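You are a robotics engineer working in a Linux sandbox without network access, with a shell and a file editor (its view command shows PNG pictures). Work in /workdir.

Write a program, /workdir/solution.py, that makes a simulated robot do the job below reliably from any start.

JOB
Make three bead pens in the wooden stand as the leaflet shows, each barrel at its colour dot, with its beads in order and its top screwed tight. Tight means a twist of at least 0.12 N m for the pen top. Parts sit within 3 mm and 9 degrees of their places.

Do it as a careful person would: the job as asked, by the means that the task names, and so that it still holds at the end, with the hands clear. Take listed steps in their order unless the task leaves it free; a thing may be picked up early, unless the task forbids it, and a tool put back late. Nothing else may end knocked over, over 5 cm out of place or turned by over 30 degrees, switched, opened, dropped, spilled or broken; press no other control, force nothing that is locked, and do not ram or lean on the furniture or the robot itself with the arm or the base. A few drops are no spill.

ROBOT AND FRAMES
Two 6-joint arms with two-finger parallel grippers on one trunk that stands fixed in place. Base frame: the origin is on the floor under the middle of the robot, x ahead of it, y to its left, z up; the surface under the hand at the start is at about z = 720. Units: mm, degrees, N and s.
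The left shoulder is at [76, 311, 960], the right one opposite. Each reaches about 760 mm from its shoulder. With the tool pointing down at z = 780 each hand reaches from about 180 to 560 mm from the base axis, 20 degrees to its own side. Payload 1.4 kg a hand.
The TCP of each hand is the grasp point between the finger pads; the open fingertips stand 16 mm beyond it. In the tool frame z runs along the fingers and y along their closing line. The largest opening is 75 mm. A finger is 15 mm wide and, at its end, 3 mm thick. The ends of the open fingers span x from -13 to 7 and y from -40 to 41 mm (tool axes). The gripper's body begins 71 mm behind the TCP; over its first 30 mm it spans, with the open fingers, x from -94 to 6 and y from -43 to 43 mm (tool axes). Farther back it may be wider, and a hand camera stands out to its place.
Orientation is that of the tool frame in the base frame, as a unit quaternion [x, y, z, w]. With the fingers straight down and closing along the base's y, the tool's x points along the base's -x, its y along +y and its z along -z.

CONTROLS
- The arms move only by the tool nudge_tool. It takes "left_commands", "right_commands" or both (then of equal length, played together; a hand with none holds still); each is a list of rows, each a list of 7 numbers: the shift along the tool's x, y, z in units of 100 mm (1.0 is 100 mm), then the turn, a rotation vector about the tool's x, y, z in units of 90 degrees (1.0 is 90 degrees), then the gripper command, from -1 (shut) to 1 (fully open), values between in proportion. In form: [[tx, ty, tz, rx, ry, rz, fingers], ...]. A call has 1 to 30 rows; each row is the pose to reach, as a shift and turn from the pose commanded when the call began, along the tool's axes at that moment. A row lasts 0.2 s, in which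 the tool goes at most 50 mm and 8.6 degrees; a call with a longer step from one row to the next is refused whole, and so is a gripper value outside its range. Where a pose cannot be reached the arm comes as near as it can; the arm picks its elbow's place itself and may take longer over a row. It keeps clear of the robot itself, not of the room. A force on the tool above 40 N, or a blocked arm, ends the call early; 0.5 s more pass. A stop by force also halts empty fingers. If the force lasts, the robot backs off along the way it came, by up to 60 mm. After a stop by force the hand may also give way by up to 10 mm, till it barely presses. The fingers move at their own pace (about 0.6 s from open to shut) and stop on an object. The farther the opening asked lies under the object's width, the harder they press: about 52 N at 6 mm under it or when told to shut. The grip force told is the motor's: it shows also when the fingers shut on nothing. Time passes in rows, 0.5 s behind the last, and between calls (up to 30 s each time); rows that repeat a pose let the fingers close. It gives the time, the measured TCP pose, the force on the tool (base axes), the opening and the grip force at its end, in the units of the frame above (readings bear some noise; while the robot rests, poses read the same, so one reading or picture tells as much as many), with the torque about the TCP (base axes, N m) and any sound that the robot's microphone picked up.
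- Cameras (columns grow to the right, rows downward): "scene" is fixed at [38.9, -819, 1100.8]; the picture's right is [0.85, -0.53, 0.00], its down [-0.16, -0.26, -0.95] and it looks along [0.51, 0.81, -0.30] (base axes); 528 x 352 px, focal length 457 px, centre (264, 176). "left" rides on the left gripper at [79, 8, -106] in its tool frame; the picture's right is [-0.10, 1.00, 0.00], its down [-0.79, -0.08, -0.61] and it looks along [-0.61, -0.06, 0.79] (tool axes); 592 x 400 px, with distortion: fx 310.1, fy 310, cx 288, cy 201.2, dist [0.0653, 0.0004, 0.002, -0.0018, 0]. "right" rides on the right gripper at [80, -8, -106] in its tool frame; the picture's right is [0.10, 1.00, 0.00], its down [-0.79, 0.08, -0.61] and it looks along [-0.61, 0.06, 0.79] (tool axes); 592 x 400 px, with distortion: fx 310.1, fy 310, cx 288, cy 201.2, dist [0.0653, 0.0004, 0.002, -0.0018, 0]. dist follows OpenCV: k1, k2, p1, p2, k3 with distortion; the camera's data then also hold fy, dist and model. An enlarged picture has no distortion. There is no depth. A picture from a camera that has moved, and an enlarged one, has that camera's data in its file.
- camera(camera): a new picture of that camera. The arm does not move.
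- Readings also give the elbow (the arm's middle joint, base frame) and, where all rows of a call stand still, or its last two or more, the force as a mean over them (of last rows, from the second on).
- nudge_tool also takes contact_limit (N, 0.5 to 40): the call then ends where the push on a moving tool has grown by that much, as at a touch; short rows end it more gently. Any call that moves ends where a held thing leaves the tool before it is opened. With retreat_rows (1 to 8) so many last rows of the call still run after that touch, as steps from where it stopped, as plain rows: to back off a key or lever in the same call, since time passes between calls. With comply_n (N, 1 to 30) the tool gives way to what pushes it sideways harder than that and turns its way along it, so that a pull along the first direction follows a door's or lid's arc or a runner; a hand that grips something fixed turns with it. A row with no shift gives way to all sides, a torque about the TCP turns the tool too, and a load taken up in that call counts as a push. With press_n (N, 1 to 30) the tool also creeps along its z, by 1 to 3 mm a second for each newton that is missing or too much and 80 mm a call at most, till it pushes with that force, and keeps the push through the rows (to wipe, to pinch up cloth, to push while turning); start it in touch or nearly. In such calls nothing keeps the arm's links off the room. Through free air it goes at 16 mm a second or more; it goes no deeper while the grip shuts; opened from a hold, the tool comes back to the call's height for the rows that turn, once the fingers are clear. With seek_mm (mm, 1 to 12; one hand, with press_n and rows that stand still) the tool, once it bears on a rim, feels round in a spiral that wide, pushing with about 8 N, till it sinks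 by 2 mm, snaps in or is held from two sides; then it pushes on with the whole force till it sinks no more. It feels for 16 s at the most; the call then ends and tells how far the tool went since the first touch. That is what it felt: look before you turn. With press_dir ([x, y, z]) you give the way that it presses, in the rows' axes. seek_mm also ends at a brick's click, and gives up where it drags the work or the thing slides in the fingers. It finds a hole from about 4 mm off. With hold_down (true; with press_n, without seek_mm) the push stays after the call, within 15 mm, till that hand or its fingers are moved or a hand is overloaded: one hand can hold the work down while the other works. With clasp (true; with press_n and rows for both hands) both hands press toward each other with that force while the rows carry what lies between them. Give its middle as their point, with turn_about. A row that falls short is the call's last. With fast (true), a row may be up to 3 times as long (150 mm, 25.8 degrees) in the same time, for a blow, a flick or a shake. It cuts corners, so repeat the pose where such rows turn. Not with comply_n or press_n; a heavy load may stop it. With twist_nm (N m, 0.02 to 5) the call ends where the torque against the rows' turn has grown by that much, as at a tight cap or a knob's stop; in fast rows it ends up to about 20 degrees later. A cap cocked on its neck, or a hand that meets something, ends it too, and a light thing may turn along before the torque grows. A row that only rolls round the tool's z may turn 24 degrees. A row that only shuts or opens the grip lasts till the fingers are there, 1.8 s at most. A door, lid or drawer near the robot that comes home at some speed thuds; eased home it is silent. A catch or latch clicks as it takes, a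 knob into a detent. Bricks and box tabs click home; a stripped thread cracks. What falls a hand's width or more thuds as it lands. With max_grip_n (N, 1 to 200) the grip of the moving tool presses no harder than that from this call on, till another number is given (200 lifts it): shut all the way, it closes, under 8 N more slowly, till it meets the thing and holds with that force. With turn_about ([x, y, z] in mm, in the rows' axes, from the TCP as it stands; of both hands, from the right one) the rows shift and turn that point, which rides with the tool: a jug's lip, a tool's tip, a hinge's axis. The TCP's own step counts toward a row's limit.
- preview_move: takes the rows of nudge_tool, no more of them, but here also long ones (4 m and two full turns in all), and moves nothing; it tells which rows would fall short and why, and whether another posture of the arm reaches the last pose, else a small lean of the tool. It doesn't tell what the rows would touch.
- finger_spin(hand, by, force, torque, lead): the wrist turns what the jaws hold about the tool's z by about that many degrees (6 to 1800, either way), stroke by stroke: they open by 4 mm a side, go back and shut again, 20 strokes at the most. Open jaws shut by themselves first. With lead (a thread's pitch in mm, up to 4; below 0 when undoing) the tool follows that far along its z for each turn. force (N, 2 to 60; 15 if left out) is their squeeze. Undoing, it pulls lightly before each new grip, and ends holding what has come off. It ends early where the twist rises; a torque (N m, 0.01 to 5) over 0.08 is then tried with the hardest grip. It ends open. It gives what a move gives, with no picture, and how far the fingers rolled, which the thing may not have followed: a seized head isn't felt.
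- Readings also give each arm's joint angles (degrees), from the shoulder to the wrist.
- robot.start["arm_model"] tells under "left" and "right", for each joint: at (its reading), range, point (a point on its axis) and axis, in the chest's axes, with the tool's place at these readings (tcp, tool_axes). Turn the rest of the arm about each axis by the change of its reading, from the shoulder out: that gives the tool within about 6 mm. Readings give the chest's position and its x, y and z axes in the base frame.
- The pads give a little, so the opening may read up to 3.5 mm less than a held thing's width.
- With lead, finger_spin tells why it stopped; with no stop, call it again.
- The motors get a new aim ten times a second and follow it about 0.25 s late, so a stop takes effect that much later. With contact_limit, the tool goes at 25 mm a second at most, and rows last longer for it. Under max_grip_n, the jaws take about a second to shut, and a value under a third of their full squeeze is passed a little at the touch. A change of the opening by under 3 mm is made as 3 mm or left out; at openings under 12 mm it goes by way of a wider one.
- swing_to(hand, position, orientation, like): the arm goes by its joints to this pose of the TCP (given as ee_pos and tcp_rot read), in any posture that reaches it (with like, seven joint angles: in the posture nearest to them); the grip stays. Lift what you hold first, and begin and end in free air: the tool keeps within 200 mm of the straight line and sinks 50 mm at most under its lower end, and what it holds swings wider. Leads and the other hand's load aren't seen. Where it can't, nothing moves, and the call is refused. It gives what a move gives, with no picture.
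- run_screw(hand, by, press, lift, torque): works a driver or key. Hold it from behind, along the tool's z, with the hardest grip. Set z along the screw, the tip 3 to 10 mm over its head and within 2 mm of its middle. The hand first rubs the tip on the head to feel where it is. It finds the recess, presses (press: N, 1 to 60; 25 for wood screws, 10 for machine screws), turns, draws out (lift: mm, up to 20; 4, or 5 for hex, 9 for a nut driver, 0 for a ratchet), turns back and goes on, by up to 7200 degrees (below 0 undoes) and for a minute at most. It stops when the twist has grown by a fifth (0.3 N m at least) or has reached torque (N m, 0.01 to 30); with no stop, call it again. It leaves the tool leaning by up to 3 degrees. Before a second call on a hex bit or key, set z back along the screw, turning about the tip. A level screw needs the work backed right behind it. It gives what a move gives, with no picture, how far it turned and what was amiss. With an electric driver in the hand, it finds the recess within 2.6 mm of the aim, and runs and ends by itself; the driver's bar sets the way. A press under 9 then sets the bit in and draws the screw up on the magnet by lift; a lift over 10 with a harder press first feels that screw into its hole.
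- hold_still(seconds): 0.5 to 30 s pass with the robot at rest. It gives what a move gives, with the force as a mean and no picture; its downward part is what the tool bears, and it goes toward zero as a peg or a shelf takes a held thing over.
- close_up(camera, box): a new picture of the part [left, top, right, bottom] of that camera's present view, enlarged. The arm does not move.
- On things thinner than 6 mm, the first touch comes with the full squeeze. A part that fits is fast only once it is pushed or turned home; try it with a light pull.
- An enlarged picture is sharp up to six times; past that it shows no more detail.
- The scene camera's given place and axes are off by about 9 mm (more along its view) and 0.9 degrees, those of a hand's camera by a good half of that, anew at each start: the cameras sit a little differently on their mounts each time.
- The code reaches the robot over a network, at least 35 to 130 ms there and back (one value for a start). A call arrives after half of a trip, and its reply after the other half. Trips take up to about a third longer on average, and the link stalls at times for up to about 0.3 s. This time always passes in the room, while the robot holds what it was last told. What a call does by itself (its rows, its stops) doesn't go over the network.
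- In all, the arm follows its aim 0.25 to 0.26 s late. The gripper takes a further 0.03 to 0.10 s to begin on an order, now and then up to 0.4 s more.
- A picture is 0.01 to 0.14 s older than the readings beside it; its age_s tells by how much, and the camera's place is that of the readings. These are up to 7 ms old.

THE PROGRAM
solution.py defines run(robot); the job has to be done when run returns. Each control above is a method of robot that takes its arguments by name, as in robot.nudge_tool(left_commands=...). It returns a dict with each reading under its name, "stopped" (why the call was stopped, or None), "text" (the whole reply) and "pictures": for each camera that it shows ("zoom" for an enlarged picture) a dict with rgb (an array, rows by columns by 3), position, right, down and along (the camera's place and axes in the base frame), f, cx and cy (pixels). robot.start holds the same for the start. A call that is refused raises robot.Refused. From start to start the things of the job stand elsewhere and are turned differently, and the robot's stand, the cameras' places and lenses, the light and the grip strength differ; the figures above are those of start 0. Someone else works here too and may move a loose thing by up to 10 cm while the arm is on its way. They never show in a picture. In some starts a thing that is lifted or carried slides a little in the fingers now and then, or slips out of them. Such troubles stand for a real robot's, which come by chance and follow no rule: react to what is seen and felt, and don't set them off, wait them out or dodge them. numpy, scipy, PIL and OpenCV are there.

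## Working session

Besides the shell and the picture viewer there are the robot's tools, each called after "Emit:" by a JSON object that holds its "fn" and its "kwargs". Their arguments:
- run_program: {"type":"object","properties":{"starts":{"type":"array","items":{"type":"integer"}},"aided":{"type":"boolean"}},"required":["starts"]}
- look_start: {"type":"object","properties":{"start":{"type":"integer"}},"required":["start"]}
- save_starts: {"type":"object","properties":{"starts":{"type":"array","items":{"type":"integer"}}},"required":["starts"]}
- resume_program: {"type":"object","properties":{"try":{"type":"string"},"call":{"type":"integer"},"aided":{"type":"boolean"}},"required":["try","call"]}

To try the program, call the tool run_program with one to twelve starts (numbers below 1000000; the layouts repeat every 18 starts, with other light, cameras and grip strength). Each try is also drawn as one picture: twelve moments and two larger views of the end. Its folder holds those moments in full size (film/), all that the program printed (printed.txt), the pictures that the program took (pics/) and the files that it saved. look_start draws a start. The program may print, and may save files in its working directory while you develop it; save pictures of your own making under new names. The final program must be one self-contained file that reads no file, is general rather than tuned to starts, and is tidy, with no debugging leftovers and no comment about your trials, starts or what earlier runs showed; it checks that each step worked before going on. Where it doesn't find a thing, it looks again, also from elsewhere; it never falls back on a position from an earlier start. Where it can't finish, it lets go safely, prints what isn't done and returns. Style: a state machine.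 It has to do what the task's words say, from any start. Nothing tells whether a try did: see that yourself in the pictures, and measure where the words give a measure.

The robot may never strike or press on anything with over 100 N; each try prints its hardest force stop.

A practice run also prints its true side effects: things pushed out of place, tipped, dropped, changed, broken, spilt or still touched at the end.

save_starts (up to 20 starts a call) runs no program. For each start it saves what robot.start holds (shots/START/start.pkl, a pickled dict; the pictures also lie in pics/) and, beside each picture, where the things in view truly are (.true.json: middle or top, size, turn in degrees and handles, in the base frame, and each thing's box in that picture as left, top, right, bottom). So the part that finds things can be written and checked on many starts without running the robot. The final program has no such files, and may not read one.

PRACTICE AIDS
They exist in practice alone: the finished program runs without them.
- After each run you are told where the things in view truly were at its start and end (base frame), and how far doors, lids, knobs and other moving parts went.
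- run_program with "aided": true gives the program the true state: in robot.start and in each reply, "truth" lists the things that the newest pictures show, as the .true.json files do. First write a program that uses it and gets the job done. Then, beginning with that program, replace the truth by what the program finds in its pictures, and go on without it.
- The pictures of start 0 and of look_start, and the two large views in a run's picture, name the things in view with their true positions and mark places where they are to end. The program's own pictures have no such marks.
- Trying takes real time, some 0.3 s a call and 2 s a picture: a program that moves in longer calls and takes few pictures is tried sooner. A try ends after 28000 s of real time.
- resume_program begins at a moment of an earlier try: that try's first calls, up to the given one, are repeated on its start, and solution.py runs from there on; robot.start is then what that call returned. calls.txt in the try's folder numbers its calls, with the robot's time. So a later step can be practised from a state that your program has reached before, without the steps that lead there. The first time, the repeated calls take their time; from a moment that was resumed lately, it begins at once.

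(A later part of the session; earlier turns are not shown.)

Emit:
{"fn": "run_program", "kwargs": {"starts": [54,55,57,58,59,62,63,65,66,67,69,70], "aided": true}}

```text
start 54: the program ran to its end; ended at 1788 s after 1216 calls; force stops 0; side effects: none; picture: runs/038_start54/film.png
truly, at the start (base frame, mm): pen barrel middle [595.0, -370.0, 796.0], turned -90.0 degrees; round bead middle [465.0, 195.0, 733.0], turned -90.0 degrees; faceted bead middle [428.0, -328.0, 733.0], turned 148.0 degrees; flat bead middle [405.0, 250.0, 730.0], turned -90.0 degrees; round bead middle [540.0, 159.0, 733.0], turned -65.0 degrees; pen barrel middle [595.0, -270.0, 796.0], turned -90.0 degrees; round bead middle [375.0, -276.0, 733.0], turned -122.0 degrees; flat bead middle [427.0, 107.0, 730.0], turned 34.0 degrees; round bead middle [575.0, 245.0, 733.0], turned -3.0 degrees; faceted bead middle [488.0, 84.0, 733.0], turned -115.0 degrees; pen barrel middle [595.0, -320.0, 796.0], turned -90.0 degrees; faceted bead middle [434.0, 198.0, 733.0], turned -176.0 degrees; round bead middle [525.0, 195.0, 733.0], turned -90.0 degrees; round bead middle [442.0, -445.0, 733.0], turned -83.0 degrees; flat bead middle [473.0, 233.0, 730.0], turned 78.0 degrees; pen top middle [435.0, 0.0, 733.0], turned 177.0 degrees
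truly, at the end (base frame, mm): pen barrel middle [516.0, 20.0, 802.0], turned -77.0 degrees; round bead middle [515.0, -53.0, 845.0], turned -124.0 degrees; flat bead middle [516.0, 19.0, 848.0], turned -119.0 degrees; round bead middle [516.0, 19.0, 859.0], turned -135.0 degrees; pen barrel middle [516.0, -51.0, 802.0], turned -43.0 degrees; flat bead middle [515.0, -53.0, 834.0], turned 14.0 degrees; faceted bead middle [516.0, -53.0, 859.0], turned -80.0 degrees; pen barrel middle [517.0, -120.0, 802.0], turned -56.0 degrees; faceted bead middle [518.0, -120.0, 823.0], turned -169.0 degrees; round bead middle [519.0, -120.0, 837.0], turned -115.0 degrees; round bead middle [519.0, -120.0, 851.0], turned -21.0 degrees; flat bead middle [519.0, -120.0, 862.0], turned 38.0 degrees; pen top middle [515.0, -53.0, 874.0], turned -34.0 degrees; pen top middle [520.0, -119.0, 874.0], turned -30.0 degrees; pen top middle [516.0, 19.0, 874.0], turned -73.0 degrees; yellow t-shirt middle [540.0, 540.0, 752.0], its own corners (two of the hem, then the upper outer ends) [[544.0, 461.0, 721.0], [541.0, 533.0, 721.0], [643.0, 579.0, 721.0], [464.0, 479.0, 721.0]], the middle of its top edge [565.0, 634.0, 722.0], 21% lying open
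Trouble: the rod of the purple pen is not to be seen
Trouble: the black part does not go on the purple pen
Trouble: the right hand is not to be seen from the side

start 55: the program ran to its end; ended at 4407 s after 2790 calls; force stops 0; side effects: none; picture: runs/038_start55/film.png
truly, at the start (base frame, mm): pen barrel middle [495.0, -370.0, 796.0], turned -90.0 degrees; round bead middle [365.0, 195.0, 733.0], turned -90.0 degrees; faceted bead middle [312.0, -264.0, 733.0], turned 11.0 degrees; flat bead middle [294.0, 342.0, 730.0], turned 135.0 degrees; round bead middle [443.0, 118.0, 733.0], turned -49.0 degrees; pen barrel middle [495.0, -270.0, 796.0], turned -90.0 degrees; round bead middle [320.0, -189.0, 733.0], turned 26.0 degrees; flat bead middle [330.0, 131.0, 730.0], turned 151.0 degrees; round bead middle [400.0, 314.0, 733.0], turned 110.0 degrees; faceted bead middle [365.0, 140.0, 733.0], turned -90.0 degrees; pen barrel middle [495.0, -320.0, 796.0], turned -90.0 degrees; faceted bead middle [310.0, 234.0, 733.0], turned -10.0 degrees; round bead middle [466.0, 232.0, 733.0], turned -177.0 degrees; flat bead middle [365.0, 250.0, 730.0], turned -90.0 degrees; pen top middle [324.0, -15.0, 733.0], turned 77.0 degrees; pen top middle [264.0, -56.0, 733.0], turned 180.0 degrees
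truly, at the end (base frame, mm): pen barrel middle [416.0, 21.0, 802.0], turned -56.0 degrees; round bead middle [417.0, 21.0, 823.0], turned -116.0 degrees; flat bead middle [418.0, 22.0, 848.0], turned 72.0 degrees; round bead middle [443.0, 118.0, 733.0], turned -49.0 degrees; pen barrel middle [415.0, -49.0, 802.0], turned -34.0 degrees; round bead middle [415.0, -49.0, 823.0], turned 34.0 degrees; flat bead middle [415.0, -49.0, 834.0], turned 136.0 degrees; round bead middle [557.0, -71.0, 727.0], turned 55.0 degrees; faceted bead middle [365.0, 140.0, 733.0], turned -90.0 degrees; faceted bead middle [418.0, -120.0, 823.0], turned -55.0 degrees; round bead middle [417.0, -120.0, 837.0], turned 136.0 degrees; flat bead middle [365.0, 250.0, 730.0], turned -90.0 degrees; pen top middle [324.0, -15.0, 733.0], turned 77.0 degrees; pen top middle [264.0, -56.0, 733.0], turned 180.0 degrees; pen top middle [350.0, -76.0, 733.0], turned 34.0 degrees; project board middle [395.0, -50.0, 738.0], turned -90.0 degrees
Trouble: the white part is not on the pink pen
Trouble: no white part is to be found
Trouble: no white part is to be found
Trouble: no white part is to be found
Trouble: no white part is to be found
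Trouble: no white part is to be found
Trouble: no white part is to be found
Trouble: no white part is to be found
Trouble: no white part is to be found
Trouble: no white part is to be found
ABORT too many troubles

start 57: the program ran to its end; ended at 792 s after 504 calls; force stops 0; side effects: bp bead pink1 is still touched; picture: runs/038_start57/film.png
truly, at the start (base frame, mm): pen barrel middle [445.0, -370.0, 796.0], turned -90.0 degrees; round bead middle [317.0, 183.0, 733.0], turned -102.0 degrees; flat bead middle [276.0, 286.0, 730.0], turned -169.0 degrees; round bead middle [427.0, 129.0, 733.0], turned 169.0 degrees; pen barrel middle [445.0, -270.0, 796.0], turned -90.0 degrees; flat bead middle [255.0, 140.0, 730.0], turned -90.0 degrees; round bead middle [416.0, 282.0, 733.0], turned 57.0 degrees; faceted bead middle [345.0, 99.0, 733.0], turned -44.0 degrees; pen barrel middle [445.0, -320.0, 796.0], turned -90.0 degrees; faceted bead middle [255.0, 195.0, 733.0], turned -90.0 degrees; round bead middle [410.0, 217.0, 733.0], turned -24.0 degrees; flat bead middle [315.0, 250.0, 730.0], turned -90.0 degrees; pen top middle [275.0, 39.0, 733.0], turned 169.0 degrees; pen top middle [293.0, -171.0, 733.0], turned 78.0 degrees; pen stand middle [365.0, -50.0, 746.0], turned -90.0 degrees; project board middle [345.0, -50.0, 738.0], turned -90.0 degrees
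truly, at the end (base frame, mm): pen barrel middle [367.0, 21.0, 802.0], turned -78.0 degrees; round bead middle [317.0, 183.0, 733.0], turned -102.0 degrees; faceted bead middle [361.0, 17.0, 877.0], turned 157.0 degrees; flat bead middle [276.0, 286.0, 730.0], turned -169.0 degrees; round bead middle [427.0, 129.0, 733.0], turned 169.0 degrees; pen barrel middle [364.0, -50.0, 802.0], turned -11.0 degrees; flat bead middle [255.0, 140.0, 730.0], turned -90.0 degrees; round bead middle [368.0, 22.0, 823.0], turned 20.0 degrees; faceted bead middle [345.0, 99.0, 733.0], turned -44.0 degrees; pen barrel middle [367.0, -119.0, 802.0], turned -56.0 degrees; faceted bead middle [369.0, -119.0, 823.0], turned -141.0 degrees; round bead middle [410.0, 217.0, 733.0], turned -24.0 degrees; flat bead middle [315.0, 250.0, 730.0], turned -90.0 degrees; pen top middle [275.0, 39.0, 733.0], turned 169.0 degrees; pen stand middle [365.0, -50.0, 746.0], turned -90.0 degrees; project board middle [345.0, -50.0, 738.0], turned -90.0 degrees
Trouble: the blue part is out of reach
Trouble: the blue part is out of reach
Trouble: the blue part is out of reach
Trouble: the blue part is out of reach
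Trouble: the blue part is out of reach
Trouble: the blue part is out of reach
Trouble: the blue part is out of reach
Trouble: the blue part is out of reach
Trouble: the blue part is out of reach
Trouble: the rod of the pink pen is not to be seen
ABORT too many troubles

start 58: the program ran to its end; ended at 1341 s after 935 calls; force stops 0; side effects: bp bead pink0 is still touched; picture: runs/038_start58/film.png
truly, at the start (base frame, mm): pen barrel middle [495.0, -270.0, 796.0], turned -90.0 degrees; round bead middle [365.0, 295.0, 733.0], turned -90.0 degrees; faceted bead middle [301.0, -159.0, 733.0], turned 72.0 degrees; flat bead middle [306.0, 377.0, 730.0], turned 151.0 degrees; round bead middle [422.0, 253.0, 733.0], turned 38.0 degrees; pen barrel middle [495.0, -170.0, 796.0], turned -90.0 degrees; round bead middle [308.0, -89.0, 733.0], turned 139.0 degrees; flat bead middle [305.0, 240.0, 730.0], turned -90.0 degrees; round bead middle [400.0, 428.0, 733.0], turned 85.0 degrees; faceted bead middle [360.0, 256.0, 733.0], turned 6.0 degrees; pen barrel middle [495.0, -220.0, 796.0], turned -90.0 degrees; faceted bead middle [325.0, 302.0, 733.0], turned 54.0 degrees; round bead middle [438.0, 313.0, 733.0], turned -139.0 degrees; flat bead middle [354.0, 401.0, 730.0], turned -49.0 degrees; pen top middle [266.0, 175.0, 733.0], turned 145.0 degrees; pen top middle [240.0, 53.0, 727.0], turned 126.0 degrees
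truly, at the end (base frame, mm): pen barrel middle [415.0, 121.0, 802.0], turned -79.0 degrees; round bead middle [415.0, 46.0, 869.0], turned -112.0 degrees; faceted bead middle [413.0, 123.0, 837.0], turned 112.0 degrees; flat bead middle [415.0, 47.0, 834.0], turned 92.0 degrees; round bead middle [422.0, 253.0, 733.0], turned 38.0 degrees; pen barrel middle [415.0, 48.0, 802.0], turned -79.0 degrees; round bead middle [415.0, 47.0, 823.0], turned 139.0 degrees; flat bead middle [413.0, 123.0, 848.0], turned -111.0 degrees; round bead middle [414.0, 123.0, 823.0], turned 24.0 degrees; faceted bead middle [360.0, 256.0, 733.0], turned 6.0 degrees; pen barrel middle [415.0, -21.0, 802.0], turned -58.0 degrees; faceted bead middle [414.0, -21.0, 823.0], turned -20.0 degrees; round bead middle [413.0, -21.0, 837.0], turned 109.0 degrees; flat bead middle [354.0, 401.0, 730.0], turned -49.0 degrees; pen top middle [266.0, 175.0, 733.0], turned 145.0 degrees; pen top middle [240.0, 53.0, 727.0], turned 126.0 degrees
Trouble: the blue part is not where it was
Trouble: the yellow part did not come between the fingers
Trouble: the rod of the teal pen is not to be seen
Trouble: the white part does not go on the teal pen
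Trouble: the rod of the teal pen is not to be seen
Trouble: no place to put the white part down
Trouble: the left hand is not to be seen from the side
Trouble: the white part does not go on the teal pen
Trouble: no place to put the white part down
Trouble: the rod of the teal pen is not to be seen
ABORT too many troubles

start 59: the program ran to its end; ended at 1574 s after 1142 calls; force stops 0; side effects: bp bead teal3 is still touched; picture: runs/038_start59/film.png
truly, at the start (base frame, mm): pen barrel middle [495.0, -320.0, 796.0], turned -90.0 degrees; round bead middle [395.0, 225.0, 733.0], turned -137.0 degrees; faceted bead middle [300.0, -260.0, 733.0], turned -90.0 degrees; flat bead middle [309.0, 336.0, 730.0], turned -150.0 degrees; round bead middle [476.0, 155.0, 733.0], turned 60.0 degrees; pen barrel middle [495.0, -220.0, 796.0], turned -90.0 degrees; round bead middle [340.0, -229.0, 733.0], turned -105.0 degrees; flat bead middle [321.0, 197.0, 730.0], turned 115.0 degrees; round bead middle [455.0, 331.0, 733.0], turned 25.0 degrees; faceted bead middle [379.0, 163.0, 733.0], turned 18.0 degrees; pen barrel middle [495.0, -270.0, 796.0], turned -90.0 degrees; faceted bead middle [331.0, 266.0, 733.0], turned -50.0 degrees; round bead middle [455.0, 237.0, 733.0], turned -38.0 degrees; round bead middle [284.0, -296.0, 733.0], turned 145.0 degrees; flat bead middle [355.0, 319.0, 730.0], turned -136.0 degrees; pen top middle [247.0, 125.0, 727.0], turned -19.0 degrees
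truly, at the end (base frame, mm): pen barrel middle [416.0, 71.0, 802.0], turned -79.0 degrees; round bead middle [417.0, 72.0, 823.0], turned -156.0 degrees; faceted bead middle [417.0, 72.0, 837.0], turned -72.0 degrees; flat bead middle [418.0, 73.0, 848.0], turned 160.0 degrees; round bead middle [418.0, 74.0, 859.0], turned 79.0 degrees; pen barrel middle [417.0, -2.0, 801.0], turned -34.0 degrees; round bead middle [418.0, -3.0, 823.0], turned -66.0 degrees; flat bead middle [419.0, -3.0, 834.0], turned 87.0 degrees; round bead middle [419.0, -3.0, 845.0], turned -38.0 degrees; faceted bead middle [419.0, -3.0, 879.0], turned -17.0 degrees; pen barrel middle [414.0, -72.0, 802.0], turned -62.0 degrees; faceted bead middle [413.0, -73.0, 823.0], turned -44.0 degrees; round bead middle [413.0, -73.0, 837.0], turned -36.0 degrees; round bead middle [413.0, -73.0, 851.0], turned 155.0 degrees; flat bead middle [355.0, 319.0, 730.0], turned -136.0 degrees; pen top middle [247.0, 125.0, 727.0], turned -19.0 degrees
Trouble: the white part did not come between the fingers
Trouble: the blue part did not come between the fingers
Trouble: the yellow part did not come between the fingers
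Trouble: the yellow part did not come between the fingers
Trouble: the yellow part did not come between the fingers
Trouble: the white part did not come between the fingers
Trouble: the white part did not come between the fingers
Trouble: the red part did not come between the fingers
Trouble: the rod of the teal pen is not to be seen
Trouble: the rod of the teal pen is not to be seen
ABORT too many troubles

start 62: the program ran to its end; ended at 1970 s after 1309 calls; force stops 0; side effects: none; picture: runs/038_start62/film.png
truly, at the start (base frame, mm): pen barrel middle [495.0, -220.0, 796.0], turned -90.0 degrees; round bead middle [347.0, 334.0, 733.0], turned 28.0 degrees; faceted bead middle [308.0, -121.0, 733.0], turned 8.0 degrees; flat bead middle [322.0, 379.0, 730.0], turned -71.0 degrees; round bead middle [412.0, 230.0, 733.0], turned -56.0 degrees; pen barrel middle [495.0, -120.0, 796.0], turned -90.0 degrees; round bead middle [268.0, -42.0, 733.0], turned 8.0 degrees; flat bead middle [320.0, 258.0, 730.0], turned 152.0 degrees; round bead middle [419.0, 460.0, 733.0], turned 91.0 degrees; faceted bead middle [364.0, 257.0, 733.0], turned -17.0 degrees; pen barrel middle [495.0, -170.0, 796.0], turned -90.0 degrees; faceted bead middle [305.0, 345.0, 733.0], turned -90.0 degrees; round bead middle [453.0, 323.0, 733.0], turned 158.0 degrees; round bead middle [285.0, -210.0, 733.0], turned -31.0 degrees; flat bead middle [388.0, 372.0, 730.0], turned 75.0 degrees; pen top middle [296.0, 191.0, 733.0], turned 48.0 degrees
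truly, at the end (base frame, mm): pen barrel middle [415.0, 172.0, 802.0], turned -57.0 degrees; round bead middle [411.0, 100.0, 845.0], turned 1.0 degrees; faceted bead middle [413.0, 173.0, 837.0], turned 59.0 degrees; flat bead middle [413.0, 174.0, 848.0], turned -137.0 degrees; round bead middle [413.0, 174.0, 859.0], turned -159.0 degrees; pen barrel middle [414.0, 100.0, 802.0], turned -78.0 degrees; round bead middle [412.0, 100.0, 823.0], turned 24.0 degrees; flat bead middle [412.0, 100.0, 834.0], turned 118.0 degrees; round bead middle [414.0, 173.0, 823.0], turned 41.0 degrees; faceted bead middle [410.0, 100.0, 859.0], turned -68.0 degrees; pen barrel middle [415.0, 32.0, 802.0], turned -58.0 degrees; faceted bead middle [415.0, 33.0, 823.0], turned -127.0 degrees; round bead middle [415.0, 33.0, 837.0], turned 154.0 degrees; round bead middle [415.0, 34.0, 851.0], turned -17.0 degrees; flat bead middle [415.0, 35.0, 862.0], turned 26.0 degrees; pen top middle [415.0, 35.0, 874.0], turned -154.0 degrees
Trouble: the rod of the pink pen is not to be seen
Trouble: no clear way for the left arm
Trouble: the rod of the pink pen is not to be seen
Trouble: the pink part did not come between the fingers
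Trouble: the yellow part did not come between the fingers
Trouble: the red part did not come between the fingers

start 63: the program ran to its end; ended at 1618 s after 1126 calls; force stops 0; side effects: none; picture: runs/038_start63/film.png
truly, at the start (base frame, mm): pen barrel middle [595.0, -220.0, 796.0], turned -90.0 degrees; round bead middle [481.0, 344.0, 733.0], turned 167.0 degrees; faceted bead middle [426.0, -168.0, 733.0], turned 86.0 degrees; flat bead middle [411.0, 491.0, 730.0], turned -27.0 degrees; round bead middle [498.0, 242.0, 733.0], turned 30.0 degrees; pen barrel middle [595.0, -120.0, 796.0], turned -90.0 degrees; round bead middle [356.0, -65.0, 733.0], turned -65.0 degrees; flat bead middle [395.0, 304.0, 730.0], turned 134.0 degrees; round bead middle [498.0, 387.0, 733.0], turned -31.0 degrees; faceted bead middle [454.0, 302.0, 733.0], turned 103.0 degrees; pen barrel middle [595.0, -170.0, 796.0], turned -90.0 degrees; faceted bead middle [436.0, 351.0, 733.0], turned -176.0 degrees; round bead middle [564.0, 362.0, 733.0], turned -157.0 degrees; round bead middle [438.0, -265.0, 733.0], turned 70.0 degrees; flat bead middle [480.0, 424.0, 730.0], turned -81.0 degrees; pen top middle [346.0, 147.0, 726.0], turned -80.0 degrees
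truly, at the end (base frame, mm): pen barrel middle [513.0, 171.0, 802.0], turned -79.0 degrees; round bead middle [512.0, 171.0, 823.0], turned 135.0 degrees; faceted bead middle [511.0, 171.0, 837.0], turned 125.0 degrees; flat bead middle [511.0, 171.0, 848.0], turned -85.0 degrees; round bead middle [510.0, 171.0, 859.0], turned 10.0 degrees; pen barrel middle [514.0, 100.0, 802.0], turned -85.0 degrees; round bead middle [513.0, 99.0, 823.0], turned -67.0 degrees; flat bead middle [512.0, 99.0, 834.0], turned 107.0 degrees; round bead middle [512.0, 99.0, 845.0], turned -104.0 degrees; faceted bead middle [511.0, 99.0, 859.0], turned 50.0 degrees; pen barrel middle [514.0, 31.0, 802.0], turned -65.0 degrees; faceted bead middle [514.0, 31.0, 823.0], turned 110.0 degrees; round bead middle [513.0, 31.0, 837.0], turned 152.0 degrees; round bead middle [513.0, 31.0, 851.0], turned 109.0 degrees; flat bead middle [512.0, 32.0, 862.0], turned -104.0 degrees; pen top middle [512.0, 32.0, 874.0], turned -82.0 degrees
Trouble: the purple part is not where it was

start 65: the program ran to its end; ended at 1289 s after 781 calls; force stops 0; side effects: bp bead pink2 is still touched; picture: runs/038_start65/film.png
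truly, at the start (base frame, mm): pen barrel middle [445.0, -270.0, 796.0], turned -90.0 degrees; round bead middle [315.0, 295.0, 733.0], turned -90.0 degrees; faceted bead middle [197.0, -189.0, 728.0], turned 0.0 degrees; flat bead middle [266.0, 373.0, 730.0], turned -164.0 degrees; round bead middle [403.0, 202.0, 733.0], turned -23.0 degrees; pen barrel middle [445.0, -170.0, 796.0], turned -90.0 degrees; round bead middle [237.0, -127.0, 733.0], turned 160.0 degrees; flat bead middle [277.0, 187.0, 730.0], turned -111.0 degrees; round bead middle [420.0, 403.0, 733.0], turned -167.0 degrees; faceted bead middle [320.0, 216.0, 733.0], turned 96.0 degrees; pen barrel middle [445.0, -220.0, 796.0], turned -90.0 degrees; faceted bead middle [255.0, 295.0, 733.0], turned -90.0 degrees; round bead middle [408.0, 286.0, 733.0], turned -91.0 degrees; flat bead middle [315.0, 427.0, 730.0], turned 165.0 degrees; pen top middle [289.0, 127.0, 733.0], turned -52.0 degrees; pen top middle [227.0, 108.0, 733.0], turned -103.0 degrees
truly, at the end (base frame, mm): pen barrel middle [366.0, 120.0, 802.0], turned -79.0 degrees; round bead middle [367.0, 120.0, 823.0], turned -136.0 degrees; faceted bead middle [313.0, -106.0, 734.0], turned -33.0 degrees; flat bead middle [370.0, 47.0, 833.0], turned 99.0 degrees; round bead middle [403.0, 202.0, 733.0], turned -23.0 degrees; pen barrel middle [368.0, 48.0, 802.0], turned -79.0 degrees; round bead middle [369.0, 48.0, 822.0], turned 179.0 degrees; flat bead middle [277.0, 187.0, 730.0], turned -111.0 degrees; round bead middle [380.0, 101.0, 773.0], turned 42.0 degrees; faceted bead middle [320.0, 216.0, 733.0], turned 96.0 degrees; pen barrel middle [365.0, -21.0, 802.0], turned -59.0 degrees; faceted bead middle [365.0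, -21.0, 823.0], turned -98.0 degrees; round bead middle [408.0, 286.0, 733.0], turned -92.0 degrees; flat bead middle [315.0, 427.0, 730.0], turned 165.0 degrees; pen top middle [262.0, 38.0, 733.0], turned -55.0 degrees; pen top middle [227.0, 108.0, 733.0], turned -103.0 degrees
Trouble: the white part is not on the pink pen
Trouble: the pink part is not where it was
Trouble: the pink part is not where it was
Trouble: the pink part is not where it was
Trouble: the pink part is not where it was
Trouble: the pink part is not where it was
Trouble: the pink part is not where it was
Trouble: the pink part is not where it was
Trouble: the pink part is not where it was
Trouble: the rod of the teal pen is not to be seen
ABORT too many troubles

start 66: the program ran to its end; ended at 1761 s after 1236 calls; force stops 0; side effects: bp top0 is still touched; picture: runs/038_start66/film.png
truly, at the start (base frame, mm): pen barrel middle [595.0, -320.0, 796.0], turned -90.0 degrees; round bead middle [452.0, 261.0, 733.0], turned 149.0 degrees; faceted bead middle [431.0, -299.0, 733.0], turned 21.0 degrees; flat bead middle [435.0, 377.0, 730.0], turned 160.0 degrees; round bead middle [562.0, 184.0, 733.0], turned -52.0 degrees; pen barrel middle [595.0, -220.0, 796.0], turned -90.0 degrees; round bead middle [396.0, -168.0, 733.0], turned 98.0 degrees; flat bead middle [410.0, 158.0, 730.0], turned -23.0 degrees; round bead middle [511.0, 356.0, 733.0], turned -142.0 degrees; faceted bead middle [490.0, 179.0, 733.0], turned -163.0 degrees; pen barrel middle [595.0, -270.0, 796.0], turned -90.0 degrees; faceted bead middle [418.0, 280.0, 733.0], turned 12.0 degrees; round bead middle [510.0, 274.0, 733.0], turned 30.0 degrees; round bead middle [356.0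, -392.0, 733.0], turned -9.0 degrees; flat bead middle [465.0, 300.0, 730.0], turned -90.0 degrees; pen top middle [342.0, 124.0, 727.0], turned -63.0 degrees
truly, at the end (base frame, mm): pen barrel middle [512.0, 71.0, 802.0], turned -56.0 degrees; round bead middle [511.0, 71.0, 823.0], turned 142.0 degrees; faceted bead middle [510.0, 72.0, 837.0], turned 91.0 degrees; flat bead middle [510.0, 72.0, 848.0], turned 118.0 degrees; round bead middle [476.0, 100.0, 733.0], turned -59.0 degrees; pen barrel middle [513.0, 0.0, 802.0], turned -37.0 degrees; round bead middle [511.0, 0.0, 823.0], turned 112.0 degrees; flat bead middle [511.0, 0.0, 834.0], turned -41.0 degrees; round bead middle [510.0, 1.0, 845.0], turned 169.0 degrees; faceted bead middle [510.0, 1.0, 859.0], turned 167.0 degrees; pen barrel middle [514.0, -68.0, 802.0], turned -56.0 degrees; faceted bead middle [513.0, -67.0, 823.0], turned -79.0 degrees; round bead middle [513.0, -66.0, 837.0], turned -19.0 degrees; round bead middle [513.0, -65.0, 851.0], turned 45.0 degrees; flat bead middle [512.0, -65.0, 862.0], turned -117.0 degrees; pen top middle [519.0, 57.0, 905.0], turned -66.0 degrees
Trouble: the gold part is not where it was
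Trouble: the yellow part does not go on the purple pen
Trouble: the rod of the pink pen is not to be seen
Trouble: the rod of the pink pen is not to be seen
Trouble: the left hand is not to be seen from the side
Trouble: the rod of the pink pen is not to be seen
Trouble: the rod of the pink pen is not to be seen
Trouble: the rod of the pink pen is not to be seen
Trouble: the rod of the pink pen is not to be seen
Trouble: no place to put the top part down
ABORT too many troubles

start 67: the program ran to its end; ended at 1497 s after 1046 calls; force stops 0; side effects: bp bead pink3 on the floor; bp top2 is still touched; picture: runs/038_start67/film.png
truly, at the start (base frame, mm): pen barrel middle [445.0, -220.0, 796.0], turned -90.0 degrees; round bead middle [315.0, 345.0, 733.0], turned -90.0 degrees; faceted bead middle [293.0, -167.0, 733.0], turned -134.0 degrees; flat bead middle [262.0, 497.0, 730.0], turned -53.0 degrees; round bead middle [402.0, 292.0, 733.0], turned -3.0 degrees; pen barrel middle [445.0, -120.0, 796.0], turned -90.0 degrees; round bead middle [237.0, -54.0, 733.0], turned 17.0 degrees; flat bead middle [264.0, 280.0, 730.0], turned 17.0 degrees; round bead middle [406.0, 483.0, 733.0], turned -78.0 degrees; faceted bead middle [315.0, 290.0, 733.0], turned -90.0 degrees; pen barrel middle [445.0, -170.0, 796.0], turned -90.0 degrees; faceted bead middle [267.0, 326.0, 733.0], turned -66.0 degrees; round bead middle [375.0, 345.0, 733.0], turned -90.0 degrees; flat bead middle [344.0, 449.0, 730.0], turned -99.0 degrees; pen top middle [198.0, 186.0, 727.0], turned -89.0 degrees; pen top middle [292.0, 149.0, 733.0], turned -115.0 degrees
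truly, at the end (base frame, mm): pen barrel middle [362.0, 172.0, 802.0], turned -78.0 degrees; round bead middle [360.0, 99.0, 845.0], turned -138.0 degrees; faceted bead middle [360.0, 173.0, 837.0], turned -131.0 degrees; flat bead middle [360.0, 99.0, 834.0], turned -111.0 degrees; round bead middle [-485.0, 652.0, 7.0], turned 106.0 degrees; pen barrel middle [362.0, 100.0, 802.0], turned -56.0 degrees; flat bead middle [360.0, 173.0, 848.0], turned 15.0 degrees; round bead middle [361.0, 173.0, 823.0], turned -151.0 degrees; faceted bead middle [359.0, 98.0, 859.0], turned -131.0 degrees; pen barrel middle [362.0, 31.0, 802.0], turned -56.0 degrees; faceted bead middle [165.0, 84.0, 727.0], turned 80.0 degrees; round bead middle [375.0, 345.0, 733.0], turned -90.0 degrees; flat bead middle [344.0, 449.0, 730.0], turned -99.0 degrees; pen top middle [198.0, 186.0, 727.0], turned -89.0 degrees; pen top middle [292.0, 149.0, 733.0], turned -115.0 degrees; pen top middle [370.0, 169.0, 884.0], turned 43.0 degrees
Trouble: the purple part is not on the purple pen
Trouble: the purple part is out of reach
Trouble: the purple part is out of reach
Trouble: the purple part is out of reach
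Trouble: the purple part is out of reach
Trouble: the purple part is out of reach
Trouble: the purple part is out of reach
Trouble: the purple part is out of reach
Trouble: the purple part is out of reach
Trouble: the top part does not go on the pink pen
ABORT too many troubles

start 69: the program ran to its end; ended at 2190 s after 1550 calls; force stops 0; side effects: none; picture: runs/038_start69/film.png
truly, at the start (base frame, mm): pen barrel middle [645.0, -270.0, 796.0], turned -90.0 degrees; round bead middle [492.0, 311.0, 733.0], turned -36.0 degrees; faceted bead middle [452.0, -251.0, 733.0], turned -105.0 degrees; flat bead middle [456.0, 385.0, 730.0], turned -131.0 degrees; round bead middle [619.0, 206.0, 733.0], turned 37.0 degrees; pen barrel middle [645.0, -170.0, 796.0], turned -90.0 degrees; round bead middle [416.0, -194.0, 733.0], turned -42.0 degrees; flat bead middle [455.0, 240.0, 730.0], turned -90.0 degrees; round bead middle [623.0, 339.0, 733.0], turned 72.0 degrees; faceted bead middle [491.0, 266.0, 733.0], turned -67.0 degrees; pen barrel middle [645.0, -220.0, 796.0], turned -90.0 degrees; faceted bead middle [455.0, 295.0, 733.0], turned -90.0 degrees; round bead middle [565.0, 324.0, 733.0], turned 37.0 degrees; flat bead middle [521.0, 369.0, 730.0], turned -139.0 degrees; pen top middle [421.0, 86.0, 733.0], turned 73.0 degrees; pen top middle [469.0, 55.0, 733.0], turned -33.0 degrees
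truly, at the end (base frame, mm): pen barrel middle [566.0, 121.0, 802.0], turned -78.0 degrees; round bead middle [562.0, 49.0, 845.0], turned -91.0 degrees; faceted bead middle [566.0, 121.0, 837.0], turned -60.0 degrees; flat bead middle [562.0, 49.0, 834.0], turned -170.0 degrees; round bead middle [566.0, 121.0, 859.0], turned -33.0 degrees; pen barrel middle [563.0, 49.0, 802.0], turned -28.0 degrees; flat bead middle [566.0, 122.0, 848.0], turned -112.0 degrees; round bead middle [566.0, 121.0, 823.0], turned 46.0 degrees; faceted bead middle [561.0, 49.0, 859.0], turned -55.0 degrees; pen barrel middle [564.0, -21.0, 802.0], turned -80.0 degrees; faceted bead middle [564.0, -21.0, 823.0], turned 180.0 degrees; round bead middle [564.0, -22.0, 837.0], turned -32.0 degrees; round bead middle [564.0, -22.0, 851.0], turned -166.0 degrees; flat bead middle [564.0, -23.0, 862.0], turned -87.0 degrees; pen top middle [566.0, 122.0, 874.0], turned -127.0 degrees; pen top middle [561.0, 49.0, 874.0], turned 116.0 degrees
Trouble: the red part did not come between the fingers
Trouble: the top part is not on the pink pen
Trouble: the top part does not go on the purple pen
Trouble: the top of the teal pen is not to be seen
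Trouble: the top of the teal pen is not to be seen

start 70: the program ran to its end; ended at 1869 s after 1280 calls; force stops 0; side effects: none; picture: runs/038_start70/film.png
truly, at the start (base frame, mm): pen barrel middle [595.0, -420.0, 796.0], turned -90.0 degrees; round bead middle [465.0, 145.0, 733.0], turned -90.0 degrees; faceted bead middle [370.0, -363.0, 733.0], turned -42.0 degrees; flat bead middle [407.0, 255.0, 730.0], turned -121.0 degrees; round bead middle [485.0, 41.0, 733.0], turned -119.0 degrees; pen barrel middle [595.0, -320.0, 796.0], turned -90.0 degrees; round bead middle [445.0, -324.0, 733.0], turned -160.0 degrees; flat bead middle [392.0, 34.0, 730.0], turned -157.0 degrees; round bead middle [577.0, 176.0, 733.0], turned 75.0 degrees; faceted bead middle [465.0, 90.0, 733.0], turned -90.0 degrees; pen barrel middle [595.0, -370.0, 796.0], turned -90.0 degrees; faceted bead middle [424.0, 157.0, 733.0], turned -62.0 degrees; round bead middle [509.0, 110.0, 733.0], turned 155.0 degrees; round bead middle [444.0, -497.0, 733.0], turned -155.0 degrees; flat bead middle [465.0, 200.0, 730.0], turned -90.0 degrees; pen top middle [345.0, -73.0, 726.0], turned 106.0 degrees
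truly, at the end (base frame, mm): pen barrel middle [540.0, -26.0, 802.0], turned -78.0 degrees; round bead middle [539.0, -25.0, 823.0], turned -100.0 degrees; faceted bead middle [539.0, -25.0, 837.0], turned 9.0 degrees; flat bead middle [539.0, -24.0, 848.0], turned -141.0 degrees; round bead middle [539.0, -24.0, 859.0], turned -137.0 degrees; pen barrel middle [539.0, -96.0, 802.0], turned -36.0 degrees; round bead middle [539.0, -95.0, 823.0], turned -125.0 degrees; flat bead middle [540.0, -94.0, 834.0], turned -169.0 degrees; round bead middle [540.0, -94.0, 845.0], turned 39.0 degrees; faceted bead middle [541.0, -93.0, 859.0], turned -118.0 degrees; pen barrel middle [535.0, -169.0, 802.0], turned -69.0 degrees; faceted bead middle [535.0, -169.0, 823.0], turned -69.0 degrees; round bead middle [535.0, -170.0, 837.0], turned 137.0 degrees; round bead middle [535.0, -170.0, 851.0], turned -102.0 degrees; flat bead middle [535.0, -170.0, 862.0], turned -119.0 degrees; pen top middle [536.0, -171.0, 874.0], turned 64.0 degrees
Trouble: the blue part does not go on the teal pen
Trouble: the blue part does not go on the teal pen
Trouble: the blue part does not go on the teal pen
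Trouble: the top part did not come between the fingers
Trouble: the fingers did not close on the top part
Trouble: the pink barrel is not to be seen
Trouble: the pink barrel is not to be seen
Trouble: the pink barrel is not to be seen
ABORT too many troubles
```

```bash
cd /workdir; for d in runs/038_start*; do echo "== $d"; grep -n "TROUBLE" $d/dbg.txt | awk -F: '{printf "%s;", $2}' | sed 's/TROUBLE//g; s/the //g' | cut -c1-700; echo; done; cat dev/ms.py dev/pp.py dev/sn.py dev/calls.py dev/jq.py
```

```text
== runs/038_start54
 683  rod of purple pen is not to be seen; 775  black part does not go on purple pen; 784  right hand is not to be seen from side;

== runs/038_start55
 300  white part is not on pink pen; 853  no white part is to be found;1101  no white part is to be found;1348  no white part is to be found;1589  no white part is to be found;1823  no white part is to be found;2066  no white part is to be found;2307  no white part is to be found;2558  no white part is to be found;2790  no white part is to be found;

== runs/038_start57
 285  blue part is out of reach; 295  blue part is out of reach; 304  blue part is out of reach; 313  blue part is out of reach; 322  blue part is out of reach; 331  blue part is out of reach; 340  blue part is out of reach; 349  blue part is out of reach; 358  blue part is out of reach; 504  rod of pink pen is not to be seen;

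== runs/038_start58
 259  blue part is not where it was; 471  yellow part did not come between fingers; 618  rod of teal pen is not to be seen; 692  white part does not go on teal pen; 714  rod of teal pen is not to be seen; 715  no place to put white part down; 723  left hand is not to be seen from side; 810  white part does not go on teal pen; 811  no place to put white part down; 935  rod of teal pen is not to be seen;

== runs/038_start59
 239  white part did not come between fingers; 329  blue part did not come between fingers; 570  yellow part did not come between fingers; 615  yellow part did not come between fingers; 659  yellow part did not come between fingers; 779  white part did not come between fingers; 824  white part did not come between fingers; 951  red part did not come between fingers;1105  rod of teal pen is not to be seen;1142  rod of teal pen is not to be seen;

== runs/038_start62
 380  rod of pink pen is not to be seen; 381  no clear way for left arm; 443  rod of pink pen is not to be seen; 512  pink part did not come between fingers; 646  yellow part did not come between fingers; 842  red part did not come between fingers;

== runs/038_start63
 274  purple part is not where it was;

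== runs/038_start65
 384  white part is not on pink pen; 568  pink part is not where it was; 583  pink part is not where it was; 598  pink part is not where it was; 613  pink part is not where it was; 628  pink part is not where it was; 643  pink part is not where it was; 658  pink part is not where it was; 673  pink part is not where it was; 781  rod of teal pen is not to be seen;

== runs/038_start66
 382  gold part is not where it was; 567  yellow part does not go on purple pen;1005  rod of pink pen is not to be seen;1028  rod of pink pen is not to be seen;1038  left hand is not to be seen from side;1083  rod of pink pen is not to be seen;1109  rod of pink pen is not to be seen;1200  rod of pink pen is not to be seen;1235  rod of pink pen is not to be seen;1236  no place to put top part down;

== runs/038_start67
 421  purple part is not on purple pen; 549  purple part is out of reach; 552  purple part is out of reach; 555  purple part is out of reach; 558  purple part is out of reach; 561  purple part is out of reach; 564  purple part is out of reach; 567  purple part is out of reach; 570  purple part is out of reach;1046  top part does not go on pink pen;

== runs/038_start69
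 613  red part did not come between fingers; 815  top part is not on pink pen;1142  top part does not go on purple pen;1360  top of teal pen is not to be seen;1387  top of teal pen is not to be seen;

== runs/038_start70
 332  blue part does not go on teal pen; 394  blue part does not go on teal pen; 462  blue part does not go on teal pen;1073  top part did not come between fingers;1163  fingers did not close on top part;1266  pink barrel is not to be seen;1273  pink barrel is not to be seen;1280  pink barrel is not to be seen;

from sn import *
import cv2
def lazy(run):
    L=pickle.load(open('/workdir/runs/%s/log.pkl'%run,'rb'))
    files=sorted(glob.glob('/workdir/runs/%s/pics/*_zoom.png'%run),key=lambda f:int(os.path.basename(f).split('_')[0]))[-len(L['views']):]
    for pic in L['start']['pictures'].values():
        if pic['rgb'] is None: pic['rgb']=np.zeros((400,592,3),np.uint8)
    V={v['call']:(f,v) for f,v in zip(files,L['views'])}
    def view(call):
        f,v=V[call]; arm=S.Arm(Fake(L['start']),v['side']); arm.errors=v['errors']; arm.white=v['white']; arm.q=v['q']; arm.width=v['width']
        w=S.View(arm,v['q'],dict(v['pic'],rgb=np.array(Image.open(f).convert('RGB')))); w.tag=v['tag']; w.call=call; return w
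    return L,V,view
def before(run,call):
    f=max((f for f in glob.glob('/workdir/runs/%s/snap_*.pkl'%run) if int(re.findall(r'(\d+)\.pkl',f)[0])<=call),key=lambda f:int(re.findall(r'(\d+)\.pkl',f)[0]))
    return S.unsnap(Fake(None),f)
def draw(patch,*sets,scale=1):
    im=np.uint8(np.clip(patch.image*200,0,255)).copy()
    im=cv2.resize(im,None,fx=scale,fy=scale,interpolation=cv2.INTER_LINEAR)
    for pts,col in sets:
        for p in np.atleast_2d(pts):
            c=(patch.middle+p*[1,-1]*patch.detail+.5)*scale; cv2.circle(im,(int(c[0]),int(c[1])),1,col,-1)
    return im
def sheet(ims,cols,name='/tmp/m.png'):
    h=max(i.shape[0] for i in ims); w=max(i.shape[1] for i in ims); W=np.zeros((h*((len(ims)+cols-1)//cols),w*min(cols,len(ims)),3),np.uint8)
    for k,i in enumerate(ims): W[k//cols*h:k//cols*h+i.shape[0],k%cols*w:k%cols*w+i.shape[1]]=i
    Image.fromarray(W).save(name)
def label(im,t): cv2.putText(im,t,(2,12),0,0.42,(255,0,0),1); return im
if __name__=='__main__':
    run='035_start36'; L,V,view=lazy(run); ims=[]
    for n in (456,466,472):
        own,side=view(n),view(n+1); j=before(run,n); pen=j.room.pens[2]; arm=own.arm
        p,rot=arm.pose(); centre=p+rot@(S.pinch_points(7,20.)+[-1,0,0])
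        patch=S.Patch(side,centre,(30,30),6.0)
        shift,score,outline=S.finger_near(patch,p,rot,arm.width,10); off=patch.room(shift)-centre
        tip=pen.tip+[2.6,2.1,-2]; seen=S.rod_near(side,tip,20,8)
        print(n,shift,score,off,seen.score,side.at,centre, S.yaw_and_tilt(rot))
        ims.append(draw(patch,(outline,(255,0,0)),(patch.flat(tip),(0,0,255)),(patch.flat(side.at+side.ray(seen.pixel)*200),(0,255,0)),(S.rim(patch.flat(centre+off+S.ROUND.hull()))[0],(255,255,0))))
        patch=S.Patch(own,centre,(30,30),6.0)
        ims.append(draw(patch,(patch.flat(p+S.finger_points(arm.width)@rot.T),(255,0,0)),(patch.flat(tip-off),(0,0,255)),(S.rim(patch.flat(centre+S.ROUND.hull()))[0],(255,255,0))))
    sheet(ims,4)
import sys,pickle,glob,os,re
from PIL import Image,ImageDraw
# usage: pp.py cols scale run:regex ...
cols,sc=int(sys.argv[1]),float(sys.argv[2]); it=[]
for a in sys.argv[3:]:
    run,pat=a.split(':',1); r,n=run.split('_'); run='%s_start%s'%(r,n)
    L=pickle.load(open('/workdir/runs/%s/log.pkl'%run,'rb'))
    files=sorted(glob.glob('/workdir/runs/%s/pics/*_zoom.png'%run),key=lambda f:int(os.path.basename(f).split('_')[0]))[-len(L['views']):]
    it+=[(f,v,n) for f,v in zip(files,L['views'][-len(files):]) if re.search(pat,'%d %s'%(v['call'],v['tag']))]
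w,h=int(592*sc),int(400*sc); W=Image.new('RGB',(w*min(cols,len(it)),h*((len(it)+cols-1)//cols))); d=ImageDraw.Draw(W)
for k,(f,v,n) in enumerate(it):
    W.paste(Image.open(f).convert('RGB').rotate(180).resize((w,h),Image.LANCZOS),(k%cols*w,k//cols*h)); d.text((k%cols*w+2,k//cols*h+2),'%s: %d %s %s'%(n,v['call'],v['side'][0],v['tag']),fill=(255,0,0))
W.save('/tmp/m.png'); print(len(it))
import sys,time,re; sys.path.insert(0,'/workdir/dev')
from data import *
S=build(['/workdir/dev/hooks.py']); S.dbg=lambda *a:None
np.set_printoptions(precision=1,suppress=True,linewidth=200)
def snapshot(run,k=-1):
    f=sorted(glob.glob('/workdir/runs/%s/snap_*.pkl'%run),key=lambda f:int(re.findall(r'(\d+)\.pkl',f)[0]))[k]
    return S.unsnap(Fake(None),f)
import sys,pickle,numpy as np
np.set_printoptions(precision=1,suppress=True,linewidth=200)
L=pickle.load(open('/workdir/runs/%s/log.pkl'%sys.argv[1],'rb'))
a,b=int(sys.argv[2]),int(sys.argv[3])
for c in L['calls']:
    if a<=c['n']<=b:
        print(c['n'],c.get('t'),c['name'][:5],c['rows'],c['stack'].replace('play<','')[:34],*([c['side'][0],c['p'],c['yt'],'aim',c['aimp']-c['p'],'F',c['force'],'w',c['w']] if 'p' in c else []),c.get('stopped') or '',[n[:110] for n in c.get("notes",[]) if "allow a turn" not in n] or '')
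import sys,pickle,re,numpy as np
np.set_printoptions(precision=1,suppress=True,linewidth=220)
L=pickle.load(open('/workdir/runs/%s/log.pkl'%sys.argv[1],'rb'))
a,b=int(sys.argv[2]),int(sys.argv[3])
for c in L['calls']:
    if a<=c['n']<=b and 'p' in c:
        print(c['n'],c['rows'],c['stack'].replace('play<','')[:14],c['side'][0],c['p'],c['yt'],'q',c['q'][1:4],'lag',c['aim']-c['q'],'w',c['w'],c.get('stopped') or '',[re.sub(r'.*as the arm can','OOR',n)[:70] for n in c.get("notes",[]) if "allow a turn" not in n] or '')
```

```bash
cd /workdir; sed -n 1,140p runs/038_start63/dbg.txt | cut -c1-170
```

```text
   0 STATE look_round None None 0.00
  68 study top [337.5 150.7 727. ] 0.58
  71 study top [338.9 145.4 727. ] 0.59
  74 study top [338.  145.2 727. ] 0.62
  74   axis [-1.0, 0.0, 0.0] 0.69 0.00 [0.4 0.4]
  77 study top [417.3  78.2 733. ] 0.60
  80 study top [417.2  75.1 733. ] 0.57
  83 study top [419.   74.1 733. ] 0.57
  83   axis [0.0, 0.0, 1.0] 0.65 0.00 [0.6 0.6]
  86 study top [338.5  68.  727. ] 0.60
  89 study top [339.5  61.4 727. ] 0.69
  92 study top [339.4  61.6 727. ] 0.53
  92   axis [0.0, 0.0, 1.0] 0.63 0.00 [0.6 0.6]
  92 STATE choose None None 117.40
  92 STATE locate pink barrel 117.40
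  92 STATE fetch_barrel pink barrel 117.40
  99 barrel pink right 29.02 55 [ 0.4 -0.4  1.5] 9.40 52.20
 100 STATE place pink barrel 137.50
 106   foot [-0.7 -0.6] 1.08 [np.float32(0.98), np.float32(1.0)]
 106   in hand [-1.5  0.5 -0.1] [-0.1 -0.8 57. ] off [ 0.2  2.7 30.2]
 118   foot [ 0.4 -1.9] 1.13 [np.float32(1.0), np.float32(1.0)]
 118   in hand [ 1.2 -0.1  0.2] [ 0.1  0.  57. ] off [0.7 0.5 3.2]
 125  sunk True 28.24 [-3.3 -2.9  1.9]
 128 STATE check pink barrel 178.30
 129 STATE choose pink barrel 178.30
 129 STATE locate teal barrel 178.30
 129 STATE fetch_barrel teal barrel 178.30
 137 barrel teal left -28.42 60 [-0.8 -1.1  0.7] 9.40 52.20
 138 STATE place teal barrel 201.80
 144   foot [ 0.5 -1.2] 0.97 [np.float32(0.95), np.float32(1.0)]
 144   in hand [-0.6 -1.6 -2.2] [ 1.7 -0.5 57. ] off [-5.2  0.1 21.9]
 149   foot [ 0.1 -1.8] 0.91 [np.float32(0.89), np.float32(1.0)]
 149   in hand [-1.4 -0.1 -0.4] [-0.1 -0.  57. ] off [ 3.  -1.3  7.6]
 153  sunk False 19.48 [-0.7 -0.1  3.1]
 156 STATE check teal barrel 230.10
 157 STATE choose teal barrel 230.10
 157 STATE locate purple barrel 230.10
 157 STATE fetch_barrel purple barrel 230.10
 164 barrel purple right 14.15 50 [0.8 0.5 1.1] 9.40 52.00
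 165 STATE place purple barrel 248.60
 171   foot [-0.5  1.1] 1.32 [np.float32(1.0), np.float32(0.97)]
 171   in hand [1.1 0.4 0.8] [ 1.1 -0.  57. ] off [-1.1  2.1 26.1]
 175   foot [-0.9  1.4] 1.30 [np.float32(1.0), np.float32(0.94)]
 175   in hand [-1.1 -0.6 -1. ] [ 0.3 -0.  57. ] off [1.8 1.7 8.4]
 180  sunk True 25.36 [-1.5 -0.5  2. ]
 183 STATE check purple barrel 275.70
 184 STATE choose purple barrel 275.70
 184 STATE locate pink white 275.70
 184 STATE fetch pink white 275.70
 184 grip white True left [469.6 344.1 733. ] 6.14 20 20 0.00
 188 confirm white 0.57 [ 0.6 -0.4  0. ]
 197 low white 0.84 [0.1 1.3] -2.89
 197   miss [ 0.9 -0.2  0. ]
 198 grip 13.80 19.80
 200 STATE place pink white 304.20
 209   held own 0.66 fingers 0.22 [-1.8  6.2] arc 0.38 [ 1.1 -1.2] depth 0.5
 209   measure [ 0.  -0.8 -0.9] hold [-0.  -0.2  0.1] tip [ 0.5  2.1 -2.2] rel [ 0.7 -2.8 10.1]
 213   hover True was 2.5
 215   held own 0.69 fingers 0.14 [-0.6  2.2] arc 0.38 [ 0.5 -1. ] depth 0.9
 215   measure [-0.5 -1.  -1.3] hold [-0.4 -0.1  0.8] tip [ 0.7  1.6 -2.2] rel [ 0.7 -0.5  3.2]
 217  sunk True [-3.3  0.7 -0.5]
 219   held own 0.68 fingers 0.30 [ 0.4 -0.2] arc 0.37 [ 0.2 -0.1] depth 0.2
 219   measure [-0.5 -1.1 -1.2] hold [-0.2  0.   0.2] tip [-1.6  1.4 -2.2] rel [  0.2   0.4 -13.8]
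 221 STATE check pink white 333.20
 222 check white 0.74 [-0.2 -3.7] gap 0.06
 222 STATE choose pink white 333.20
 222 STATE locate teal blue 333.20
 222 STATE fetch teal blue 333.20
 222 grip blue True left [347.7 -62.7 733.1] -51.58 20 20 0.00
 226 confirm blue 0.83 [ 0.1 -5.   0. ]
 233 low blue 0.86 [ 0.5 -0.5] 0.55
 233   miss [-2.6  0.   0. ]
 240 low blue 0.86 [ 0.8 -0.6] 0.52
 240   miss [-0.4 -0.1  0. ]
 241 grip 14.30 19.40
 243 STATE place teal blue 367.30
 250   held own 0.77 fingers 0.27 [-3.5  7.3] arc 0.40 [-0.2 -1.2] depth 0.1
 250   measure [-0.4  0.2 -1. ] hold [ 0.  -0.1  0. ] tip [-0.8 -1.7 -2. ] rel [ 2.8  2.2 12.4]
 253   hover True was 3.1
 256   held own 0.76 fingers 0.13 [-1.  5.] arc 0.38 [ 1.1 -0.8] depth 1.3
 256   measure [-0.9 -0.3 -1.1] hold [-0.6 -0.2  1. ] tip [-0.6 -1.9 -2. ] rel [ 0.8 -1.1  3. ]
 261   hover True was 0.9
 263   held own 0.78 fingers 0.18 [-1.3  5. ] arc 0.38 [ 0.5 -1.6] depth 1.2
 263   measure [-1.8 -0.3 -1.9] hold [-0.7 -0.1  0.7] tip [-0.1 -2.7 -2. ] rel [ 0.1 -0.2  3.5]
 265  sunk True [-2.   1.6  0.8]
 267   held own 0.75 fingers 0.13 [-0.1  4.4] arc 0.34 [ 0.1 -0.2] depth 0.2
 267   measure [-1.9 -0.4 -1.9] hold [-0.1 -0.   0.2] tip [-1.5 -2.5 -2. ] rel [ -0.4   0.3 -11.1]
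 269 STATE check teal blue 400.80
 270 check blue 0.81 [ 2.5 -5.7] gap 0.11
 270 STATE choose teal blue 400.80
 270 STATE locate purple purple 400.80
 270 STATE fetch purple purple 400.80
 270 grip purple True left [424.4 350.4 733.1] 23.00 25 25 0.39
 274 confirm by outline purple None
 274 TROUBLE the purple part is not where it was
 274 STATE recover purple purple 411.80
 274 STATE look_again purple purple 411.80
 277 study purple [424.4 350.4 733. ] None
 280 study purple [424.4 350.4 733. ] None
 289 study upright purple purple 0.69
 289 STATE locate purple purple 432.40
 289 STATE fetch purple purple 432.40
 289 grip purple True left [399.2 443.8 733. ] 23.00 25 25 0.07
 292 confirm purple 0.75 [ 0.6 -0.1  0. ]
 292 grip purple True left [399.3 443.6 733.2] 33 25 25 0.11
 295 confirm purple 0.71 [-0.7 -0.   0. ]
 303 low purple 0.74 [-0.4  0.3] -2.17
 303   miss [-1.1  0.6  0. ]
 304 grip 15.30 19.50
 306 STATE place purple purple 453.40
 314   held own 0.77 fingers 0.69 [-0.5 -0.1] arc 0.27 [ 0.7 -0.9] depth 1.0
 314   measure [-0.6  0.2 -0.4] hold [-0.4 -0.1  0.9] tip [-0.4 -0.7 -1.3] rel [ 2.3 -0.1 12.1]
 322   hover True was 1.2
 324   held own 0.75 fingers 0.68 [-0.5 -1.7] arc 0.26 [-0.2 -0.5] depth 0.1
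 324   measure [-1.6 -0.1 -2.4] hold [-0.1 -0.   0. ] tip [-1.1 -1.4 -1.3] rel [ 0.2 -0.2  2.1]
 326  sunk True [-1.7  0.4  1.1]
 328   held own 0.70 fingers 0.66 [0.5 0.6] arc 0.17 [-0.3 -0.6] depth 0.1
 328   measure [-1.1 -0.1 -1.9] hold [-0.  0. -0.] tip [-2.5 -0.1 -1.3] rel [ 0.3 -0.4 -9.7]
 330 STATE check purple purple 487.10
 331 check purple 0.80 [-1.2 -4.6] gap 0.16
 331 STATE choose purple purple 487.10
 331 STATE locate pink pink 487.10
 331 STATE fetch pink pink 487.10
 331 grip pink True left [ 418.  -165.3  733. ] 323.00 25 25 0.25
 335 confirm pink 0.63 [-0. -3.  0.]
 335 grip pink True left [ 417.7 -165.3  733.1] 307 25 25 0.09
 338 confirm pink 0.63 [-0.8 -5.8  0. ]
 350 low pink 0.63 [ 0.8 -0.6] -0.68
 350   miss [-8.4 -0.9  0. ]
 362 low pink 0.66 [ 0.5 -1.1] -0.59
 362   miss [-3.6  0.5  0. ]
 376 low pink 0.70 [ 0.2 -1.3] -0.67
 376   miss [-1.2  0.7  0. ]
 377 grip 15.30 20.20
 379 STATE place pink pink 552.80
 387   held own 0.69 fingers 0.25 [-4.   7.2] arc 0.39 [-0.  -0.4] depth 0.1
 387   measure [-0.2 -0.  -0.4] hold [ 0.  -0.1 -0.2] tip [-0.6  3.1 -2.1] rel [ 1.  -2.6 12.4]
 391   hover True was 2.2
 394   held own 0.70 fingers 0.14 [-0.3  1.2] arc 0.35 [ 1.5 -1.9] depth 2.0
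 394   measure [-1.2 -0.7 -1.2] hold [-1.1 -0.2  1.6] tip [ 0.4  3.2 -3.7] rel [ 0.7 -1.9  5.4]
```

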